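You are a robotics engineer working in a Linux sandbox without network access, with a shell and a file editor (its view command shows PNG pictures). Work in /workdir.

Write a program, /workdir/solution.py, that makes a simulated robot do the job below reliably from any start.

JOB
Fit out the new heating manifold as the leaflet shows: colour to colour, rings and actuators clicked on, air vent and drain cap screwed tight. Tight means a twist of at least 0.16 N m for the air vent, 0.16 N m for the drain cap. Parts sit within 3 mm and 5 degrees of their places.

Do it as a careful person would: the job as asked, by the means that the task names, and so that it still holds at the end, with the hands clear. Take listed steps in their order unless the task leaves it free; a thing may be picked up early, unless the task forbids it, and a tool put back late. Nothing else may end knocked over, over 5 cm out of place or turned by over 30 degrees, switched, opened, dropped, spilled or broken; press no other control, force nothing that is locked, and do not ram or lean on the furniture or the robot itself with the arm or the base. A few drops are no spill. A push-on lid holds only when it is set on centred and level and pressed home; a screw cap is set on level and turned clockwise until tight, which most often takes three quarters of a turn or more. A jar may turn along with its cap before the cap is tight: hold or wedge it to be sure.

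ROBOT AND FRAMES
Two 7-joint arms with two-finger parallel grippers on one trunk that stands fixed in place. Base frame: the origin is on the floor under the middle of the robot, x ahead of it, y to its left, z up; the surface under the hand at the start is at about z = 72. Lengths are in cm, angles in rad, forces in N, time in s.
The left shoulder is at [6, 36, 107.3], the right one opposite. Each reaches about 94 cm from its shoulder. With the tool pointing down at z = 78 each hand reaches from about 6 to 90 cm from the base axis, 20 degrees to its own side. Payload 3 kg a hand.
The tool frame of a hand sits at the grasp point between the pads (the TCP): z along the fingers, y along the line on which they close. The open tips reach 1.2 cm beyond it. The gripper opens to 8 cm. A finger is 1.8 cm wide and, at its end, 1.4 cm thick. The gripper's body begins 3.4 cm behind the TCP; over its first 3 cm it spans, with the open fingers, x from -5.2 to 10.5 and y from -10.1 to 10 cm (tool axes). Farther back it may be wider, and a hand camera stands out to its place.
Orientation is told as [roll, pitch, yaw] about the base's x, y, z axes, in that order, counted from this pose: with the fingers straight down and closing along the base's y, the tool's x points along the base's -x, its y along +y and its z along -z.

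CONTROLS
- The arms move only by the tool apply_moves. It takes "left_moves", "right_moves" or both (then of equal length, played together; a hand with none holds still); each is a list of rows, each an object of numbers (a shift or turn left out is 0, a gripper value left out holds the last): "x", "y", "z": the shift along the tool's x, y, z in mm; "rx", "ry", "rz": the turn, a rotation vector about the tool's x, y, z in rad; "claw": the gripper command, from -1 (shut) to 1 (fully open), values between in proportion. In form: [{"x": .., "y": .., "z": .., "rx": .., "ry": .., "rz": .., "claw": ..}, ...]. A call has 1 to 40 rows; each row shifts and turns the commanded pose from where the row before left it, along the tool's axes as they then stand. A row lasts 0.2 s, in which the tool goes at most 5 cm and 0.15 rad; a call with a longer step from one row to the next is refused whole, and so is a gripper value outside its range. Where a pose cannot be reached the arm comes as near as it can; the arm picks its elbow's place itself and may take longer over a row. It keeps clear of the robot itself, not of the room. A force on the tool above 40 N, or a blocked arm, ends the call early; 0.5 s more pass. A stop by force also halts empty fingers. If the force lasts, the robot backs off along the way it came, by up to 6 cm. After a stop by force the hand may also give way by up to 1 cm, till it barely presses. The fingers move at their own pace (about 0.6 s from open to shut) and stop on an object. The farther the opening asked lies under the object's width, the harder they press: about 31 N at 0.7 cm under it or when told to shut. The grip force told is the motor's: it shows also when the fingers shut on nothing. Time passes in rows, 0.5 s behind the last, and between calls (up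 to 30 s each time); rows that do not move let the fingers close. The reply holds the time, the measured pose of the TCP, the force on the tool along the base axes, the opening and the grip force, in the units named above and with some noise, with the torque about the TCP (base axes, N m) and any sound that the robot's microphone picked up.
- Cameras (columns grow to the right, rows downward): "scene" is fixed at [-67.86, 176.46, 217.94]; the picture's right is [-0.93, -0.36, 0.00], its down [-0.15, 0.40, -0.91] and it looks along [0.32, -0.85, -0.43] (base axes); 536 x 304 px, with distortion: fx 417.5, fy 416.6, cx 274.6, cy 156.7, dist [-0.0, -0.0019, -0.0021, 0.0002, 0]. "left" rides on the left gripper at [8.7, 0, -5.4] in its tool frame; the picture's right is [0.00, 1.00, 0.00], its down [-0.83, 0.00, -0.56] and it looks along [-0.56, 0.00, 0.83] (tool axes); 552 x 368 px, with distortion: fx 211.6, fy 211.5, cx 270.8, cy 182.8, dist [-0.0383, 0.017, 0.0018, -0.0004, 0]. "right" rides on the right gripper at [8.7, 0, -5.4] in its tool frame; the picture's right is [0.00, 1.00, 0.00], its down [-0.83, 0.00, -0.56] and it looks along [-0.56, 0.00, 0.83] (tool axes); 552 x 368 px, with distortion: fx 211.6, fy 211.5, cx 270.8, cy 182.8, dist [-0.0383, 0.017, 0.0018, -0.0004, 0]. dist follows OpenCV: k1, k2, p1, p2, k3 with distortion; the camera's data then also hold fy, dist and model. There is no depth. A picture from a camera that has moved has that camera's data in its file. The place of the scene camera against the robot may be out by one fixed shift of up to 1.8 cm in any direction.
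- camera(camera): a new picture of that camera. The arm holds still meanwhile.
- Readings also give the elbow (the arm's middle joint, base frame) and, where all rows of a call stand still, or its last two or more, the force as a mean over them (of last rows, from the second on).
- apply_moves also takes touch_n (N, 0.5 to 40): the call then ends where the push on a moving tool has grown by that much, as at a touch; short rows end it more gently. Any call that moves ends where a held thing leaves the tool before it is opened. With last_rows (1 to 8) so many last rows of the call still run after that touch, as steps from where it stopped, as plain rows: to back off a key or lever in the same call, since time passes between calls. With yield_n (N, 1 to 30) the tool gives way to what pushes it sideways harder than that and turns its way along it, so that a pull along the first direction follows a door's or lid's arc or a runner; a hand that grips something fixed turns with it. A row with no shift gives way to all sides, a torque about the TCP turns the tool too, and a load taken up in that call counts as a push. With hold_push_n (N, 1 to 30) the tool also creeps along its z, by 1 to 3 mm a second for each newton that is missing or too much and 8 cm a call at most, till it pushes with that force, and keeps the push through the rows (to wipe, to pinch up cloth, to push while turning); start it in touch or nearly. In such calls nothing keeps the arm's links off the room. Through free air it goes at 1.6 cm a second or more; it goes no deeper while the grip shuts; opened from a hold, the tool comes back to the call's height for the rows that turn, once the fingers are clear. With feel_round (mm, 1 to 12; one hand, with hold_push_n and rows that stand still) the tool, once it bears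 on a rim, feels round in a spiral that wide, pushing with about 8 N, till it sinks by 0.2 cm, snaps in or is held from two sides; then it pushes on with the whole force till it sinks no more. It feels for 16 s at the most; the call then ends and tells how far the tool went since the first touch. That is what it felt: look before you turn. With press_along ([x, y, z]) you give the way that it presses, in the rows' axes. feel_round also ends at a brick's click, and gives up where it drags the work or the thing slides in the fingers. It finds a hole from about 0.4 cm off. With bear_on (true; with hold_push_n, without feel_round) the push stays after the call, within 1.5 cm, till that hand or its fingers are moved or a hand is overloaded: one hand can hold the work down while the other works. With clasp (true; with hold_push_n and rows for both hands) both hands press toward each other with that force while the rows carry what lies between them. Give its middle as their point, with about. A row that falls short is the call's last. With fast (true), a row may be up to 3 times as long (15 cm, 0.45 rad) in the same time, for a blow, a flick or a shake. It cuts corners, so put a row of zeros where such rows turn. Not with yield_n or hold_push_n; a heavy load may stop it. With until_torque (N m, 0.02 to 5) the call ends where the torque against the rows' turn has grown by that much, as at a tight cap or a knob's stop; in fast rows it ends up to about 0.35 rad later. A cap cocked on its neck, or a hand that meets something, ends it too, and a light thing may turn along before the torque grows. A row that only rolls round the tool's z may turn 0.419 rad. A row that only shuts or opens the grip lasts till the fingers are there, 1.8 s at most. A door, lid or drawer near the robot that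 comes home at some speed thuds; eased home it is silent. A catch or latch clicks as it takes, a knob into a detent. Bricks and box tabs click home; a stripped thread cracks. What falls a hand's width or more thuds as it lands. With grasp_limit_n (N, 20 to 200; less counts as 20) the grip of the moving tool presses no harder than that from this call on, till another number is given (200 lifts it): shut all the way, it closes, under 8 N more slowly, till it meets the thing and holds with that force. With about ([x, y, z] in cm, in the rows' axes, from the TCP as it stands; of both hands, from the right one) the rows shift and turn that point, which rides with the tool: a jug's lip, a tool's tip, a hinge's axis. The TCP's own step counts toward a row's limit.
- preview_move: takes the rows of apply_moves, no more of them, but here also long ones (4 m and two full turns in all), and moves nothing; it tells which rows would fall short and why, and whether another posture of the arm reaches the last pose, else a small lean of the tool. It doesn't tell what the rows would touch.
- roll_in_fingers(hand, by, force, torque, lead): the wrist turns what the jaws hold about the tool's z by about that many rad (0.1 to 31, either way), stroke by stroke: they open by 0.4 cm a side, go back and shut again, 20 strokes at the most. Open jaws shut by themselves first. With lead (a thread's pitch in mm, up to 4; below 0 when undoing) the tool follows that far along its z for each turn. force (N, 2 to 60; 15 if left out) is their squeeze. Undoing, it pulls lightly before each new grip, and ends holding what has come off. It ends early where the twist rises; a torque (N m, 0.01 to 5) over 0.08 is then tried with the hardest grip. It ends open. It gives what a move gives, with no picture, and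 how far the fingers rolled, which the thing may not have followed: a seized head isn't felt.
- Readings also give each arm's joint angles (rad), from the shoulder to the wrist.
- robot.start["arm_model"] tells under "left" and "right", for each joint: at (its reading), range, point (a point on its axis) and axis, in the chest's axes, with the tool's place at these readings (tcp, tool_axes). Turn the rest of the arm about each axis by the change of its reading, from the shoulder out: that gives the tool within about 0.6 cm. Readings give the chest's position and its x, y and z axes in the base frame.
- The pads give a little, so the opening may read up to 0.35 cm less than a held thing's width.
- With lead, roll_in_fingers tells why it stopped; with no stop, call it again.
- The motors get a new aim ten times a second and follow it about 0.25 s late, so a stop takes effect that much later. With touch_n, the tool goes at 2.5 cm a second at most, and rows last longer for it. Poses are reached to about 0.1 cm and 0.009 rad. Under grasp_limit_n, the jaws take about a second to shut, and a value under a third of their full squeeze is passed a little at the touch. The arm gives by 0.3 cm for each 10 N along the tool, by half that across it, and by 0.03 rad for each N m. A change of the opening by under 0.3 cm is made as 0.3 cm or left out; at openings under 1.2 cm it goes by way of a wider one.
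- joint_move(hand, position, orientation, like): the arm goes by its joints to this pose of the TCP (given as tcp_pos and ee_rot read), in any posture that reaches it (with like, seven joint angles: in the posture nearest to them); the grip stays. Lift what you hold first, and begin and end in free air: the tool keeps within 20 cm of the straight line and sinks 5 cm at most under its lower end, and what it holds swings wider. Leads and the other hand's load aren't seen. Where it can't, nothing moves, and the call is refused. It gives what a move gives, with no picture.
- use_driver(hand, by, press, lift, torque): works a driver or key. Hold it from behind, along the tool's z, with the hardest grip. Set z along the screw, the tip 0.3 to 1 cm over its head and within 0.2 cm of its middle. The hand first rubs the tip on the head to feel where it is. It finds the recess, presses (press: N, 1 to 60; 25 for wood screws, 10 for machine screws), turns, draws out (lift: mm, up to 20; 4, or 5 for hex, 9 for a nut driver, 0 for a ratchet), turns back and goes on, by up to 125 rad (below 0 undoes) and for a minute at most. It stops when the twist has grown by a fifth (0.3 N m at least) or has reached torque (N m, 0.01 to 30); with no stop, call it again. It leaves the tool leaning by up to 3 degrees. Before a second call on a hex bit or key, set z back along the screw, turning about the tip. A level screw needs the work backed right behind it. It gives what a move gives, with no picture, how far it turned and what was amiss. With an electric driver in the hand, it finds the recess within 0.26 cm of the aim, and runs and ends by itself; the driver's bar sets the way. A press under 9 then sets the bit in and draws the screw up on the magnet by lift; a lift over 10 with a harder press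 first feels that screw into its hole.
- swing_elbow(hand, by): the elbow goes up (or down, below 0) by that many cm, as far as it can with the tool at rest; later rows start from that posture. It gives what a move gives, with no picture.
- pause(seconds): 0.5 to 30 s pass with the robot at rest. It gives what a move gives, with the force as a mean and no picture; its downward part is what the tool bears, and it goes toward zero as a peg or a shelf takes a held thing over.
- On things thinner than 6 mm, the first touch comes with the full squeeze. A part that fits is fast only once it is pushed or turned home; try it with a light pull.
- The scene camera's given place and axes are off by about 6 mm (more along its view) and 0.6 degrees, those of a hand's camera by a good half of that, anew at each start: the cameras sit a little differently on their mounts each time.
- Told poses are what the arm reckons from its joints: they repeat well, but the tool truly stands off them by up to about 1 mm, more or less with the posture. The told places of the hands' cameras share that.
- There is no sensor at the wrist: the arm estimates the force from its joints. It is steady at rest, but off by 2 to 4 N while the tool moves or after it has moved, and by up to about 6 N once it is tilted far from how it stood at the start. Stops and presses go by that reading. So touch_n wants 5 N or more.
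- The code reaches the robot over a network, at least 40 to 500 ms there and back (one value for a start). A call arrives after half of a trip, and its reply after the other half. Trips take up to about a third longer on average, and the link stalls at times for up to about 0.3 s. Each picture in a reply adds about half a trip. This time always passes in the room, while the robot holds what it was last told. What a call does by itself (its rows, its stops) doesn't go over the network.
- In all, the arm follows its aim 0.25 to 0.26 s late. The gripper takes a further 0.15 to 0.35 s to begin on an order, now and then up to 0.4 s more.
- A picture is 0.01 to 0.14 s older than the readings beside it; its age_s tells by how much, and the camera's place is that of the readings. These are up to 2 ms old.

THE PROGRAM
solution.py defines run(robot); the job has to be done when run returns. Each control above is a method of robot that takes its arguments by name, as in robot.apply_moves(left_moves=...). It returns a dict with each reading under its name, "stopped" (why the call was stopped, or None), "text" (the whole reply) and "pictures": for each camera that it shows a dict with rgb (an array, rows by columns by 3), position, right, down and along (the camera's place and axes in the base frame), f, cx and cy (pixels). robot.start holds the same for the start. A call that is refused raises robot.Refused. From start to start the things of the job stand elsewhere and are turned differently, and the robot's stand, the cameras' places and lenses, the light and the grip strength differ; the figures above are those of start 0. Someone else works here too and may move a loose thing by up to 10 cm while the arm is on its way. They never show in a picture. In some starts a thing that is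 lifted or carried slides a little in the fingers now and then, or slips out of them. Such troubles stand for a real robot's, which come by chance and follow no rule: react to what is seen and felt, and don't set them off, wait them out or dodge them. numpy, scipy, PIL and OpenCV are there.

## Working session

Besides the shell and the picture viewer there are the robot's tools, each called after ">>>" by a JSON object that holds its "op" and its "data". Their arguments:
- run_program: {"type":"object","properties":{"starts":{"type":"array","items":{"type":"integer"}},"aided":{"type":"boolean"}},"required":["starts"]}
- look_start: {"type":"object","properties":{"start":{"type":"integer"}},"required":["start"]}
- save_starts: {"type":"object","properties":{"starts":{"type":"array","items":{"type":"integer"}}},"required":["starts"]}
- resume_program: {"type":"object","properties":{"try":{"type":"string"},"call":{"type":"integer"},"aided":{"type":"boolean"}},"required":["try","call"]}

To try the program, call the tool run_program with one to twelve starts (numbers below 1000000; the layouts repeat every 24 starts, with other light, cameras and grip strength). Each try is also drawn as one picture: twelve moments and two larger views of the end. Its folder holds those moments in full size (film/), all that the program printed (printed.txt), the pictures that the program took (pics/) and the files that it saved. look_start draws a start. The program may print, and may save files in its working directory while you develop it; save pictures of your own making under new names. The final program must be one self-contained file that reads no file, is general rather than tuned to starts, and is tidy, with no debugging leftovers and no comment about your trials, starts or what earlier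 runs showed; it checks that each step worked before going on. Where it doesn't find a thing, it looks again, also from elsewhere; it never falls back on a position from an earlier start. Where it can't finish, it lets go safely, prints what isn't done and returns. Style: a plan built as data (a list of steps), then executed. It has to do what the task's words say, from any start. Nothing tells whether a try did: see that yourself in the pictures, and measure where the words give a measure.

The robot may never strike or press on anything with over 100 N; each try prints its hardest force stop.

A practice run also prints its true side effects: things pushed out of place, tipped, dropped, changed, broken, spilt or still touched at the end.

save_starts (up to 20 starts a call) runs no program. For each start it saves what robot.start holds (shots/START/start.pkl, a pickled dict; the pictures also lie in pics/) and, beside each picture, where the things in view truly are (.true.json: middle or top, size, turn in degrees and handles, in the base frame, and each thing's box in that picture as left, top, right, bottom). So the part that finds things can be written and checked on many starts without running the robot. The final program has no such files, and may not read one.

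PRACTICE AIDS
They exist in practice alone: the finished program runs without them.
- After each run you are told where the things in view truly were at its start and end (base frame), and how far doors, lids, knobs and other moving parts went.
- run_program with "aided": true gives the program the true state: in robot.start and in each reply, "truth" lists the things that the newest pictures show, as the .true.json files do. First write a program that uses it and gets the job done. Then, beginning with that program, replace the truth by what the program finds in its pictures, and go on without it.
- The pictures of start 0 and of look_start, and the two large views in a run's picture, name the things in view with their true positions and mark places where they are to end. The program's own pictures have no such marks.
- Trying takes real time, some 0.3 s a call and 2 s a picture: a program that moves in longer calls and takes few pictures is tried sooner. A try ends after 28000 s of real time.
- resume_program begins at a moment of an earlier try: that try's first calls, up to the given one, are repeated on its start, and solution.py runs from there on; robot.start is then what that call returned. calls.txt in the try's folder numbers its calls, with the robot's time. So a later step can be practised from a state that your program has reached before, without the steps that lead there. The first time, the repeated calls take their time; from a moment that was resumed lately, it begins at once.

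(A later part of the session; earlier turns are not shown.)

>>> {"op": "run_program", "data": {"starts": [2,5,6,8,12,14,18,19], "aided": true}}

```text
start 2: the program ran to its end; ended at 42 s after 30 calls; force stops 0; side effects: none; picture: runs/013_start2/film.png
truly, at the start (base frame, cm): valve insert middle [81.1, 26.4, 74.4], turned -136.0 degrees; flow meter middle [87.1, -27.3, 75.7], turned 176.0 degrees; valve insert middle [74.3, 28.9, 74.4], turned -178.0 degrees; flow meter middle [71.4, -18.0, 75.7], turned -90.0 degrees; valve insert middle [87.5, 36.9, 74.4], turned -172.0 degrees; flow meter middle [78.2, -18.0, 75.7], turned -90.0 degrees; valve insert middle [91.9, 35.5, 73.5], turned 86.0 degrees; flow meter middle [83.0, -23.7, 75.7], turned 171.0 degrees; blue thermometer middle [63.6, 13.0, 74.3], turned 141.0 degrees; red thermometer middle [81.0, 43.8, 74.3], turned 147.0 degrees; red actuator middle [78.2, -31.6, 75.5], turned -90.0 degrees; locking ring middle [67.0, 36.0, 73.7], turned -179.0 degrees; yellow actuator middle [62.0, -11.6, 74.8], turned 56.0 degrees; locking ring middle [82.4, 35.9, 73.7], turned -95.0 degrees; green actuator middle [85.0, -34.7, 74.8], turned -178.0 degrees; locking ring middle [65.5, 31.2, 73.7], turned 128.0 degrees
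truly, at the end (base frame, cm): valve insert middle [81.1, 26.4, 74.4], turned -136.0 degrees; flow meter middle [87.1, -27.3, 75.7], turned 176.0 degrees; valve insert middle [74.3, 28.9, 74.4], turned -178.0 degrees; flow meter middle [71.4, -18.0, 75.7], turned -90.0 degrees; valve insert middle [87.5, 36.9, 74.4], turned -172.0 degrees; flow meter middle [78.2, -18.0, 75.7], turned -90.0 degrees; valve insert middle [91.9, 35.5, 73.5], turned 86.0 degrees; blue thermometer middle [63.6, 13.0, 74.3], turned 141.0 degrees; red thermometer middle [81.0, 43.8, 74.3], turned 147.0 degrees; red actuator middle [78.2, -31.6, 75.5], turned -90.0 degrees; locking ring middle [67.0, 36.0, 73.7], turned -179.0 degrees; yellow actuator middle [62.0, -11.6, 74.8], turned 56.0 degrees; locking ring middle [82.4, 35.9, 73.7], turned -95.0 degrees; green actuator middle [85.0, -34.7, 74.8], turned -178.0 degrees; locking ring middle [65.5, 31.2, 73.7], turned 128.0 degrees; blue actuator middle [71.4, -31.6, 75.5], turned -90.0 degrees

start 5: the program ran to its end; ended at 58 s after 30 calls; force stops 0; side effects: none; picture: runs/013_start5/film.png
truly, at the start (base frame, cm): valve insert middle [67.5, 22.5, 74.4], turned -78.0 degrees; flow meter middle [63.6, -6.6, 75.7], turned -46.0 degrees; valve insert middle [88.9, 31.2, 74.4], turned -84.0 degrees; flow meter middle [71.4, -23.0, 75.7], turned -90.0 degrees; valve insert middle [63.1, 26.0, 74.4], turned -161.0 degrees; flow meter middle [80.1, -25.1, 75.7], turned 47.0 degrees; valve insert middle [86.3, 24.6, 74.4], turned -159.0 degrees; flow meter middle [85.0, -23.0, 75.7], turned -90.0 degrees; blue thermometer middle [61.4, 18.2, 74.3], turned 42.0 degrees; red thermometer middle [76.6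, 43.6, 73.4], turned -119.0 degrees; red actuator middle [67.3, -28.5, 74.8], turned -176.0 degrees; locking ring middle [65.0, 32.3, 73.7], turned -130.0 degrees; yellow actuator middle [64.4, -18.2, 74.8], turned 67.0 degrees; locking ring middle [71.9, 31.0, 73.7], turned 159.0 degrees; green actuator middle [84.0, -32.6, 74.8], turned -79.0 degrees; locking ring middle [78.2, 29.8, 73.7], turned -90.0 degrees
truly, at the end (base frame, cm): flow meter middle [63.6, -6.6, 75.7], turned -46.0 degrees; valve insert middle [88.9, 31.2, 74.4], turned -84.0 degrees; flow meter middle [71.4, -23.0, 75.7], turned -90.0 degrees; valve insert middle [63.1, 26.0, 74.4], turned -161.0 degrees; flow meter middle [80.1, -25.1, 75.7], turned 47.0 degrees; valve insert middle [86.3, 24.6, 74.4], turned -159.0 degrees; flow meter middle [85.0, -23.0, 75.7], turned -90.0 degrees; blue thermometer middle [61.4, 18.2, 74.3], turned 42.0 degrees; red thermometer middle [76.6, 43.6, 73.4], turned -119.0 degrees; red actuator middle [67.3, -28.5, 74.8], turned -176.0 degrees; locking ring middle [65.0, 32.3, 73.7], turned -130.0 degrees; yellow actuator middle [64.4, -18.2, 74.8], turned 67.0 degrees; locking ring middle [71.9, 31.0, 73.7], turned 159.0 degrees; green actuator middle [84.0, -32.6, 74.8], turned -79.0 degrees; locking ring middle [78.2, 29.8, 73.7], turned -90.0 degrees; blue actuator middle [72.0, -35.0, 74.8], turned 5.0 degrees

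start 6: the program ran to its end; ended at 48 s after 30 calls; force stops 0; side effects: none; picture: runs/013_start6/film.png
truly, at the start (base frame, cm): valve insert middle [65.8, 31.7, 74.4], turned 80.0 degrees; flow meter middle [67.0, 2.0, 75.7], turned 177.0 degrees; valve insert middle [82.4, 26.1, 74.4], turned 156.0 degrees; flow meter middle [71.4, -18.0, 75.7], turned -90.0 degrees; valve insert middle [78.2, 28.0, 74.4], turned -90.0 degrees; flow meter middle [78.2, -18.0, 75.7], turned -90.0 degrees; valve insert middle [91.5, 33.9, 73.5], turned 136.0 degrees; flow meter middle [83.6, -27.0, 75.7], turned 41.0 degrees; blue thermometer middle [71.4, 41.6, 74.3], turned -90.0 degrees; red thermometer middle [85.3, 41.5, 74.3], turned 178.0 degrees; red actuator middle [77.8, -33.3, 74.8], turned 40.0 degrees; locking ring middle [63.7, 36.9, 73.7], turned -171.0 degrees; yellow actuator middle [61.3, -24.6, 74.8], turned -13.0 degrees; locking ring middle [79.4, 35.3, 73.7], turned -177.0 degrees; green actuator middle [85.0, -31.6, 75.5], turned -90.0 degrees; locking ring middle [88.0, 29.2, 73.7], turned 178.0 degrees
truly, at the end (base frame, cm): valve insert middle [65.8, 31.7, 74.4], turned 80.0 degrees; flow meter middle [67.0, 2.0, 75.7], turned 177.0 degrees; valve insert middle [82.4, 26.1, 74.4], turned 156.0 degrees; flow meter middle [71.4, -18.0, 75.7], turned -90.0 degrees; valve insert middle [78.2, 28.0, 74.4], turned -90.0 degrees; flow meter middle [78.2, -18.0, 75.7], turned -90.0 degrees; valve insert middle [91.5, 33.9, 73.5], turned 136.0 degrees; flow meter middle [83.6, -27.0, 75.7], turned 41.0 degrees; blue thermometer middle [71.4, 41.6, 74.3], turned -90.0 degrees; red thermometer middle [85.3, 41.5, 74.3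], turned 178.0 degrees; red actuator middle [77.8, -33.3, 74.8], turned 40.0 degrees; locking ring middle [63.7, 36.9, 73.7], turned -171.0 degrees; yellow actuator middle [61.3, -24.6, 74.8], turned -13.0 degrees; locking ring middle [79.4, 35.3, 73.7], turned -177.0 degrees; green actuator middle [85.0, -31.6, 75.5], turned -90.0 degrees; locking ring middle [88.0, 29.2, 73.7], turned 178.0 degrees

start 8: the program ran to its end; ended at 46 s after 30 calls; force stops 0; side effects: none; picture: runs/013_start8/film.png
truly, at the start (base frame, cm): valve insert middle [64.6, 18.0, 74.4], turned -90.0 degrees; flow meter middle [60.9, -5.0, 75.7], turned 14.0 degrees; valve insert middle [82.7, 16.7, 74.4], turned -109.0 degrees; flow meter middle [71.4, -28.0, 75.7], turned -90.0 degrees; valve insert middle [77.7, 26.7, 74.4], turned -27.0 degrees; flow meter middle [78.2, -28.0, 75.7], turned -90.0 degrees; valve insert middle [91.4, 27.2, 73.5], turned -123.0 degrees; flow meter middle [85.0, -28.0, 75.7], turned -90.0 degrees; blue thermometer middle [65.9, 13.0, 74.3], turned -128.0 degrees; red thermometer middle [79.8, 40.1, 73.4], turned 28.0 degrees; red actuator middle [78.2, -41.6, 75.5], turned -90.0 degrees; locking ring middle [64.6, 24.8, 73.7], turned -90.0 degrees; yellow actuator middle [65.3, -36.3, 74.8], turned 41.0 degrees; locking ring middle [74.6, 20.3, 73.7], turned 34.0 degrees; green actuator middle [85.0, -41.6, 75.5], turned -90.0 degrees; locking ring middle [82.6, 23.7, 73.7], turned 73.0 degrees
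truly, at the end (base frame, cm): valve insert middle [64.6, 18.0, 74.4], turned -90.0 degrees; flow meter middle [60.9, -5.0, 75.7], turned 14.0 degrees; valve insert middle [82.7, 16.7, 74.4], turned -109.0 degrees; flow meter middle [71.4, -28.0, 75.7], turned -90.0 degrees; valve insert middle [77.7, 26.7, 74.4], turned -27.0 degrees; flow meter middle [78.2, -28.0, 75.7], turned -90.0 degrees; valve insert middle [91.4, 27.2, 73.5], turned -123.0 degrees; flow meter middle [85.0, -28.0, 75.7], turned -90.0 degrees; blue thermometer middle [65.9, 13.0, 74.3], turned -128.0 degrees; red thermometer middle [79.8, 40.1, 73.4], turned 28.0 degrees; red actuator middle [78.2, -41.6, 75.5], turned -90.0 degrees; locking ring middle [64.6, 24.8, 73.7], turned -90.0 degrees; yellow actuator middle [65.3, -36.3, 74.8], turned 41.0 degrees; locking ring middle [74.6, 20.3, 73.7], turned 34.0 degrees; green actuator middle [85.0, -41.6, 75.5], turned -90.0 degrees; locking ring middle [82.6, 23.7, 73.7], turned 73.0 degrees

start 12: the program ran to its end; ended at 55 s after 30 calls; force stops 0; side effects: none; picture: runs/013_start12/film.png
truly, at the start (base frame, cm): valve insert middle [62.5, 34.3, 74.4], turned 118.0 degrees; flow meter middle [67.9, 2.4, 75.7], turned 110.0 degrees; valve insert middle [88.0, 39.9, 74.4], turned 139.0 degrees; flow meter middle [71.4, -13.0, 75.7], turned -90.0 degrees; valve insert middle [72.1, 35.3, 74.4], turned -16.0 degrees; flow meter middle [78.2, -13.0, 75.7], turned -90.0 degrees; valve insert middle [92.7, 36.3, 73.5], turned -120.0 degrees; flow meter middle [73.7, -21.6, 75.7], turned 45.0 degrees; blue thermometer middle [67.4, 24.9, 74.3], turned -104.0 degrees; red thermometer middle [82.5, 55.5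, 73.4], turned 1.0 degrees; red actuator middle [78.2, -26.6, 75.5], turned -90.0 degrees; locking ring middle [62.2, 41.4, 73.7], turned -23.0 degrees; yellow actuator middle [62.1, -27.3, 74.8], turned -62.0 degrees; locking ring middle [68.9, 39.6, 73.7], turned 8.0 degrees; green actuator middle [83.9, -26.3, 74.8], turned 28.0 degrees; locking ring middle [78.2, 39.8, 73.7], turned -90.0 degrees
truly, at the end (base frame, cm): valve insert middle [62.5, 34.3, 74.4], turned 118.0 degrees; flow meter middle [67.9, 2.4, 75.7], turned 110.0 degrees; valve insert middle [88.0, 39.9, 74.4], turned 139.0 degrees; flow meter middle [71.4, -13.0, 75.7], turned -90.0 degrees; valve insert middle [72.1, 35.3, 74.4], turned -16.0 degrees; flow meter middle [78.2, -13.0, 75.7], turned -90.0 degrees; valve insert middle [92.7, 36.3, 73.5], turned -120.0 degrees; flow meter middle [73.7, -21.6, 75.7], turned 45.0 degrees; blue thermometer middle [67.4, 24.9, 74.3], turned -104.0 degrees; red thermometer middle [82.5, 55.5, 73.4], turned 1.0 degrees; red actuator middle [78.2, -26.6, 75.5], turned -90.0 degrees; locking ring middle [62.2, 41.4, 73.7], turned -23.0 degrees; yellow actuator middle [62.1, -27.3, 74.8], turned -62.0 degrees; locking ring middle [68.9, 39.6, 73.7], turned 8.0 degrees; green actuator middle [83.9, -26.3, 74.8], turned 28.0 degrees; locking ring middle [78.2, 39.8, 73.7], turned -90.0 degrees

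start 14: the program ran to its end; ended at 50 s after 30 calls; force stops 0; side effects: none; picture: runs/013_start14/film.png
truly, at the start (base frame, cm): valve insert middle [64.6, 23.0, 74.4], turned -90.0 degrees; flow meter middle [65.4, -25.9, 75.7], turned -112.0 degrees; valve insert middle [71.4, 23.0, 74.4], turned -90.0 degrees; flow meter middle [70.0, -32.1, 75.7], turned -85.0 degrees; valve insert middle [91.8, 25.2, 73.5], turned -25.0 degrees; flow meter middle [83.4, -24.0, 75.7], turned -54.0 degrees; valve insert middle [85.0, 23.0, 74.4], turned -90.0 degrees; flow meter middle [82.5, -28.0, 75.7], turned 25.0 degrees; blue thermometer middle [65.4, 8.2, 74.3], turned -3.0 degrees; red thermometer middle [80.7, 47.8, 73.4], turned -100.0 degrees; red actuator middle [77.2, -37.3, 74.8], turned 164.0 degrees; locking ring middle [64.6, 29.8, 73.7], turned -90.0 degrees; yellow actuator middle [64.9, -33.0, 74.8], turned -58.0 degrees; locking ring middle [69.4, 31.9, 73.7], turned 104.0 degrees; green actuator middle [85.0, -36.6, 75.5], turned -90.0 degrees; locking ring middle [77.2, 25.9, 73.7], turned -74.0 degrees
truly, at the end (base frame, cm): valve insert middle [64.6, 23.0, 74.4], turned -90.0 degrees; flow meter middle [65.4, -25.9, 75.7], turned -112.0 degrees; valve insert middle [71.4, 23.0, 74.4], turned -90.0 degrees; flow meter middle [70.0, -32.1, 75.7], turned -85.0 degrees; valve insert middle [91.8, 25.2, 73.5], turned -25.0 degrees; flow meter middle [83.4, -24.0, 75.7], turned -54.0 degrees; valve insert middle [85.0, 23.0, 74.4], turned -90.0 degrees; flow meter middle [82.5, -28.0, 75.7], turned 25.0 degrees; blue thermometer middle [65.4, 8.2, 74.3], turned -3.0 degrees; red thermometer middle [80.7, 47.8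, 73.4], turned -100.0 degrees; red actuator middle [77.2, -37.3, 74.8], turned 164.0 degrees; locking ring middle [64.6, 29.8, 73.7], turned -90.0 degrees; yellow actuator middle [64.9, -33.0, 74.8], turned -58.0 degrees; locking ring middle [69.4, 31.9, 73.7], turned 104.0 degrees; green actuator middle [85.0, -36.6, 75.5], turned -90.0 degrees; locking ring middle [77.2, 25.9, 73.7], turned -74.0 degrees

start 18: the program ran to its end; ended at 48 s after 30 calls; force stops 0; side effects: none; picture: runs/013_start18/film.png
truly, at the start (base frame, cm): valve insert middle [78.6, 30.2, 74.4], turned 90.0 degrees; flow meter middle [63.9, 2.8, 75.7], turned -103.0 degrees; valve insert middle [71.4, 23.0, 74.4], turned -90.0 degrees; flow meter middle [71.4, -23.0, 75.7], turned -90.0 degrees; valve insert middle [75.6, 23.2, 74.4], turned 170.0 degrees; flow meter middle [76.6, -22.0, 75.7], turned 22.0 degrees; valve insert middle [87.3, 23.8, 74.4], turned 53.0 degrees; flow meter middle [82.9, -23.7, 75.7], turned -129.0 degrees; blue thermometer middle [62.0, 38.4, 74.3], turned -12.0 degrees; red thermometer middle [77.7, 45.1, 73.4], turned -173.0 degrees; red actuator middle [77.4, -32.6, 74.8], turned 41.0 degrees; locking ring middle [64.6, 29.8, 73.7], turned -90.0 degrees; yellow actuator middle [62.9, -3.3, 74.8], turned -143.0 degrees; locking ring middle [72.1, 31.2, 73.7], turned -55.0 degrees; green actuator middle [84.1, -35.6, 74.8], turned -2.0 degrees; locking ring middle [80.9, 23.1, 73.7], turned 94.0 degrees
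truly, at the end (base frame, cm): valve insert middle [78.6, 30.2, 74.4], turned 90.0 degrees; flow meter middle [63.9, 2.8, 75.7], turned -103.0 degrees; valve insert middle [71.4, 23.0, 74.4], turned -90.0 degrees; flow meter middle [71.4, -23.0, 75.7], turned -90.0 degrees; valve insert middle [75.6, 23.2, 74.4], turned 170.0 degrees; flow meter middle [76.6, -22.0, 75.7], turned 22.0 degrees; valve insert middle [87.3, 23.8, 74.4], turned 53.0 degrees; flow meter middle [82.9, -23.7, 75.7], turned -129.0 degrees; blue thermometer middle [62.0, 38.4, 74.3], turned -12.0 degrees; red thermometer middle [77.7, 45.1, 73.4], turned -173.0 degrees; red actuator middle [77.4, -32.6, 74.8], turned 41.0 degrees; locking ring middle [64.6, 29.8, 73.7], turned -90.0 degrees; yellow actuator middle [62.9, -3.3, 74.8], turned -143.0 degrees; locking ring middle [72.1, 31.2, 73.7], turned -55.0 degrees; green actuator middle [84.1, -35.6, 74.8], turned -2.0 degrees; locking ring middle [80.9, 23.1, 73.7], turned 94.0 degrees

start 19: the program ran to its end; ended at 44 s after 30 calls; force stops 0; side effects: none; picture: runs/013_start19/film.png
truly, at the start (base frame, cm): valve insert middle [91.8, 24.4, 73.5], turned 163.0 degrees; flow meter middle [67.8, -11.4, 75.7], turned 26.0 degrees; valve insert middle [71.4, 18.0, 74.4], turned -90.0 degrees; flow meter middle [71.4, -28.0, 75.7], turned -90.0 degrees; valve insert middle [64.6, 20.4, 74.4], turned 16.0 degrees; flow meter middle [78.2, -28.0, 75.7], turned -90.0 degrees; valve insert middle [78.9, 25.8, 74.4], turned -112.0 degrees; flow meter middle [85.0, -28.0, 75.7], turned -90.0 degrees; blue thermometer middle [67.0, 7.4, 74.3], turned -60.0 degrees; red thermometer middle [75.9, 40.1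, 73.4], turned -5.0 degrees; red actuator middle [78.2, -41.6, 75.5], turned -90.0 degrees; locking ring middle [64.6, 24.8, 73.7], turned -90.0 degrees; yellow actuator middle [65.8, -36.8, 74.8], turned 140.0 degrees; locking ring middle [76.3, 20.2, 73.7], turned -115.0 degrees; green actuator middle [85.0, -38.4, 74.8], turned -86.0 degrees; locking ring middle [71.0, 24.2, 73.7], turned -151.0 degrees
truly, at the end (base frame, cm): valve insert middle [91.8, 24.4, 73.5], turned 163.0 degrees; flow meter middle [67.8, -11.4, 75.7], turned 26.0 degrees; valve insert middle [71.4, 18.0, 74.4], turned -90.0 degrees; flow meter middle [71.4, -28.0, 75.7], turned -90.0 degrees; valve insert middle [64.6, 20.4, 74.4], turned 16.0 degrees; flow meter middle [78.2, -28.0, 75.7], turned -90.0 degrees; valve insert middle [78.9, 25.8, 74.4], turned -112.0 degrees; flow meter middle [85.0, -28.0, 75.7], turned -90.0 degrees; blue thermometer middle [67.0, 7.4, 74.3], turned -60.0 degrees; red thermometer middle [75.9, 40.1, 73.4], turned -5.0 degrees; red actuator middle [78.2, -41.6, 75.5], turned -90.0 degrees; locking ring middle [64.6, 24.8, 73.7], turned -90.0 degrees; yellow actuator middle [65.8, -36.8, 74.8], turned 140.0 degrees; locking ring middle [76.3, 20.2, 73.7], turned -115.0 degrees; green actuator middle [85.0, -38.4, 74.8], turned -86.0 degrees; locking ring middle [71.0, 24.2, 73.7], turned -151.0 degrees
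```

```bash
cd /workdir && ls && cat src/a_solids.py src/b_models.py
```

```text
dev
pics
runs
shots
solution.py
src
start0
tmp
import math
from dataclasses import dataclass, field

import cv2
import numpy as np
from scipy import ndimage
from scipy.spatial.transform import Rotation

# ---------------------------------------------------------------- solids

WOOD, TABLE, BRASS, PALE, BLACK, RED, YELLOW, GREEN, BLUE, ANY = range(10)
SOLID = np.dtype([("at", float, 3), ("axes", float, (3, 3)), ("half", float, 3),
                  ("round", bool), ("colour", int)])
UP = np.array([0.0, 0.0, 1.0])


def unit(v):
    return v / np.linalg.norm(v, axis=-1, keepdims=True)


def turn(vector):
    return Rotation.from_rotvec(vector).as_matrix()


def turn_vector(matrix):
    return Rotation.from_matrix(matrix).as_rotvec()


def pose(at=(0, 0, 0), axes=np.eye(3)):
    matrix = np.eye(4)
    matrix[:3, :3], matrix[:3, 3] = axes, at
    return matrix


def box(x, y, z, colour):
    """A box between the (low, high) bounds on each axis."""
    low, high = np.transpose([x, y, z])
    return np.array([((low + high) / 2, np.eye(3), abs(high - low) / 2, False, colour)], SOLID)


def stack(*drums, at=(0, 0, 0)):
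    """Upright cylinders (radius, bottom, top, colour) on one axis."""
    return np.array([(np.add(at, (0, 0, (low + high) / 2)), np.eye(3),
                      (radius, radius, (high - low) / 2), True, colour)
                     for radius, low, high, colour in drums], SOLID)


def join(groups):
    return np.concatenate([np.zeros(0, SOLID), *groups])


def placed(solids, where):
    moved = solids.copy()
    moved["at"] = solids["at"] @ where[:3, :3].T + where[:3, 3]
    moved["axes"] = where[:3, :3] @ solids["axes"]
    return moved


def cast(solids, eye, rays):
    """Distance to the first solid along each unit ray, and its index (-1 for none)."""
    distance, index = np.full(len(rays), np.inf), np.full(len(rays), -1)
    if not len(solids) or not len(rays):
        return distance, index
    offset = solids["at"] - eye
    clear = (offset ** 2).sum(1) - (solids["half"] ** 2).sum(1)
    ray, k = np.nonzero(rays @ offset.T > np.where(clear > 0, np.sqrt(abs(clear)), -np.inf))
    axes, half, is_round = solids["axes"][k], solids["half"][k], solids["round"][k]
    o = -np.einsum("ni,nij->nj", offset, solids["axes"])[k]
    d = np.einsum("ni,nij->nj", rays[ray], axes) + 1e-12
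    enter, leave = -o / d - half / abs(d), -o / d + half / abs(d)
    a, b = d[:, 0] ** 2 + d[:, 1] ** 2, o[:, 0] * d[:, 0] + o[:, 1] * d[:, 1]
    square = b * b - a * (o[:, 0] ** 2 + o[:, 1] ** 2 - half[:, 0] ** 2)
    root = np.sign(square) * np.sqrt(abs(square))
    near = np.maximum(enter[:, 2], np.where(is_round, (-b - root) / a, np.maximum(enter[:, 0], enter[:, 1])))
    far = np.minimum(leave[:, 2], np.where(is_round, (-b + root) / a, np.minimum(leave[:, 0], leave[:, 1])))
    hits = np.flatnonzero((near < far) & (near > 0))
    hits = hits[np.argsort(-near[hits])]
    distance[ray[hits]], index[ray[hits]] = near[hits], k[hits]
    return distance, index


def gap(solids, points):
    """Signed distance from each point to the nearest solid."""
    nearest = np.full(points.shape[:-1], np.inf)
    for solid in solids:
        local = abs((points - solid["at"]) @ solid["axes"])
        if solid["round"]:
            local[..., 0], local[..., 1] = np.hypot(local[..., 0], local[..., 1]), -np.inf
        out = local - solid["half"]
        outside = np.sqrt((np.maximum(out, 0) ** 2).sum(-1))
        nearest = np.minimum(nearest, outside + np.minimum(out.max(-1), 0))
    return nearest


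def edges(solids, eye, spacing):
    """Points on the solids' rims, corners and silhouettes, with tangent and solid index."""
    points, tangents, owners = [], [], []
    for k, solid in enumerate(solids):
        half, lines, local = solid["half"], [], []
        if solid["round"]:
            angle = np.linspace(0, 2 * np.pi, max(8, int(6.3 * half[0] / spacing)), endpoint=False)
            cos, sin, zero = np.cos(angle), np.sin(angle), 0 * angle
            for end in (-1, 1):
                local.append((np.c_[cos, sin, zero + end], np.c_[-sin, cos, zero]))
            x, y, _ = (eye - solid["at"]) @ solid["axes"]
            if math.hypot(x, y) > half[0]:
                sides = math.atan2(y, x) + np.array([-1, 1]) * math.acos(half[0] / math.hypot(x, y))
                lines = [((math.cos(side), math.sin(side), 0), 2) for side in sides]
        else:
            lines = [(np.roll((0, i, j), axis), axis) for axis in range(3) for i in (-1, 1) for j in (-1, 1)]
        for middle, axis in lines:
            count = int(min(2 * half[axis] / spacing, 60))
            along = np.tile(np.eye(3)[axis], (count, 1))
            local.append((middle + along * ((2 * np.arange(count)[:, None] + 1) / max(count, 1) - 1), along))
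        for at, along in local:
            points.append(at * half @ solid["axes"].T + solid["at"])
            tangents.append(along @ solid["axes"].T)
            owners.append(np.full(len(at), k))
    return np.concatenate(points), np.concatenate(tangents), np.concatenate(owners)


# ---------------------------------------------------------------- the kit and the hand

BOARD_TOP, BOARD_THICKNESS = 72.9, 0.9
CIRCUITS = {"red": (7.5, RED), "yellow": (2.5, YELLOW), "green": (-2.5, GREEN), "blue": (-7.5, BLUE)}
SUPPLY, RETURN, WELL, STUD = 4.0, -4.0, 13.5, -13.5


def manifold_solids():
    """The bare manifold; its frame lies on the board under its middle, x from return to supply."""
    groups = [box((-2.3, 2.3), (-9.6, 9.6), (3.3, 3.6), PALE)]
    for x, colour in ((RETURN, BLUE), (SUPPLY, RED)):
        groups += [box((x - 1.68, x + 1.68), (-15.55, 15.5), (1.0, 4.4), PALE),
                   box((-7.75, 7.75), np.sign(x) * np.array([9.75, 11.75]), (0, 0.85), PALE),
                   stack((1.33, 4.4, 5.0, colour), (0.94, 5.0, 6.0, BRASS), at=(x, WELL, 0)),
                   stack((1.29, 4.4, 4.95, BRASS), (0.52, 4.95, 5.9, BRASS), at=(x, STUD, 0)),
                   placed(stack((1.45, 15.5, 16.2, BRASS), (1.3, 16.2, 17.2, colour)),
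                          pose((x, 0, 2.7), turn((-np.pi / 2, 0, 0))))]
        groups += [placed(stack((1.05, 5.68, 6.2, BRASS), (0.8, 6.2, 7.1, BRASS)),
                          pose((0, y, 2.7), turn((0, np.sign(x) * np.pi / 2, 0))))
                   for y, _ in CIRCUITS.values()]
    for y, colour in CIRCUITS.values():
        groups += [box((-1.08, 1.08), (y - 2.0, y + 2.0), (3.6, 3.62), colour),
                   stack((1.49, 4.4, 6.0, BRASS), at=(SUPPLY, y, 0)),
                   stack((1.8, 4.4, 4.95, colour), (1.8, 4.95, 5.05, BRASS), (1.45, 5.05, 6.0, BRASS),
                         at=(RETURN, y, 0))]
    return join(groups)


MANIFOLD = manifold_solids()
BOARD = box((-18.3, 10.4), (-39.1, 40.1), (-BOARD_THICKNESS, 0), WOOD)
TABLE_TOP = box((-23.5, 50), (-59, 60), (-4, -BOARD_THICKNESS), TABLE)
LEAFLET = join([placed(box((0, 0.4), (-20.5, 21.5), (0, 32.7), PALE), pose((11.5, 0, -0.9), turn((0, 0.62, 0)))),
                box((11.7, 30.7), (-20.5, 21.5), (-0.9, -0.7), PALE)])
HOLDERS = join([stack((1.25, 0, 0.6, WOOD), at=(x, y, 0)) for x in (-14.2, -7.4, -0.6, 6.2) for y in (-22.5, 23.5)]
               + [stack((0.8, 0, 1.2, WOOD), at=(x, 37.1, 0)) for x in (-7.4, -0.6)])
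KIT = join([MANIFOLD, BOARD, TABLE_TOP, LEAFLET, HOLDERS])


@dataclass(eq=False)
class Kind:
    """A sort of part. Heights count from its foot; seat and mouth from the board."""
    name: str
    shape: np.ndarray
    marks: dict          # colour -> height of the patch by which the part is spotted
    side_rests: tuple    # tilts in which it can lie
    grips: tuple         # heights at which it may be gripped
    width: float         # width between the fingers
    fastening: str       # push, click or screw
    mouth: float         # height of its foot where it meets its seat's rim
    seat: float          # height of its foot when it is home

    @property
    def height(self):
        return (self.shape["at"][:, 2] + self.shape["half"][:, 2]).max()

    @property
    def radius(self):
        return self.shape["half"][:, 0].max()


def actuator(name):
    colour = CIRCUITS[name][1]
    shape = stack((1.88, 0, 2.7, PALE), (1.88, 2.7, 4.7, colour), (1.65, 4.7, 5.0, colour), (0.75, 5.0, 5.2, PALE))
    return Kind(name + " actuator", shape, {colour: 3.9}, (90,), (4.1, 3.2), 3.7, "click", 6.0, 5.1)


def thermometer(name, colour):
    shape = stack((0.4, 0, 1.6, PALE), (1.8, 1.6, 2.78, colour), (1.5, 2.78, 2.8, PALE))
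    return Kind(name + " thermometer", shape, {colour: 2.2, PALE: 2.7}, (49, 90), (2.25,), 3.5, "push", 6.0, 4.4)


CAP = Kind("drain cap", stack((1.37, 0, 1.8, BLACK)),
           {BLACK: 0.9}, (90,), (1.1,), 2.68, "screw", 5.95, 5.05)
VENT = Kind("air vent", stack((1.0, 0, 1.4, BRASS), (1.48, 1.4, 4.3, BRASS), (0.42, 4.3, 5.1, BLACK)),
            {BRASS: 2.6}, (90,), (3.4, 2.7), 3.0, "screw", 5.95, 5.05)
METER = Kind("flow meter", stack((0.7, 0, 0.5, BRASS), (0.72, 0.5, 0.75, BLACK), (0.7, 0.75, 1.6, BRASS),
                                 (1.03, 1.6, 2.4, BLACK), (0.62, 2.4, 4.4, PALE), (0.62, 4.4, 4.65, RED),
                                 (0.62, 4.65, 5.7, PALE)),
             {PALE: 4.0, BLACK: 2.0}, (78, 97), (4.6, 3.8), 1.2, "push", 6.0, 4.4)
RING = Kind("locking ring", stack((1.45, 0, 1.6, RED)),
            {RED: 0.8}, (90,), (1.0,), 2.8, "click", 10.1, 6.0)
INSERT = Kind("valve insert", stack((0.8, 0, 0.55, BRASS), (0.82, 0.55, 0.8, BLACK), (0.8, 0.8, 1.6, BRASS),
                                    (1.1, 1.6, 2.7, BRASS), (0.18, 2.7, 3.1, PALE)),
              {BRASS: 1.9}, (80,), (2.2,), 1.95, "push", 6.0, 4.4)
ACTUATORS = {name: actuator(name) for name in CIRCUITS}
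RED_DIAL, BLUE_DIAL = thermometer("red", RED), thermometer("blue", BLUE)


@dataclass(eq=False)
class Part:
    kind: Kind
    pose: np.ndarray     # foot and axes in the base frame
    fitted: bool = False

    @property
    def solids(self):
        return placed(self.kind.shape, self.pose)

    @property
    def middle(self):
        return self.pose[:3, 3] + self.pose[:3, 2] * self.kind.height / 2

    @property
    def tilt(self):
        return math.acos(np.clip(self.pose[2, 2], -1, 1))


def hand_solids(opening):
    """Gripper, camera and wrist in the tool frame."""
    groups = [box((-2.0, 2.0), (-10.2, 10.2), (-7.5, -3.4), ANY), box((-3.2, 3.2), (-10.2, 10.2), (-11, -7.5), ANY),
              box((-5.2, -2.0), (-1.8, 1.8), (-8.5, -4.6), ANY), box((7.5, 11.0), (-1.4, 1.4), (-8.5, -5.0), ANY),
              box((3.2, 7.5), (-1.4, 1.4), (-9.5, -7.5), ANY), stack((4.8, -25, -11, ANY))]
    for side in (-1, 1):
        finger = join([box((-0.9, 0.9), (0, side * 1.4), (-0.8, 1.2), ANY),
                       box((-1.0, 1.0), (side * 0.8, side * 2.6), (-3.4, -2.2), ANY),
                       placed(box((-0.9, 0.9), (0, side * 1.05), (-2.5, 0), ANY),
                              pose((0, side * 0.5, -0.6), turn((side * 0.53, 0, 0))))])
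        groups.append(placed(finger, pose((0, side * opening / 2, 0))))
    return join(groups)
```

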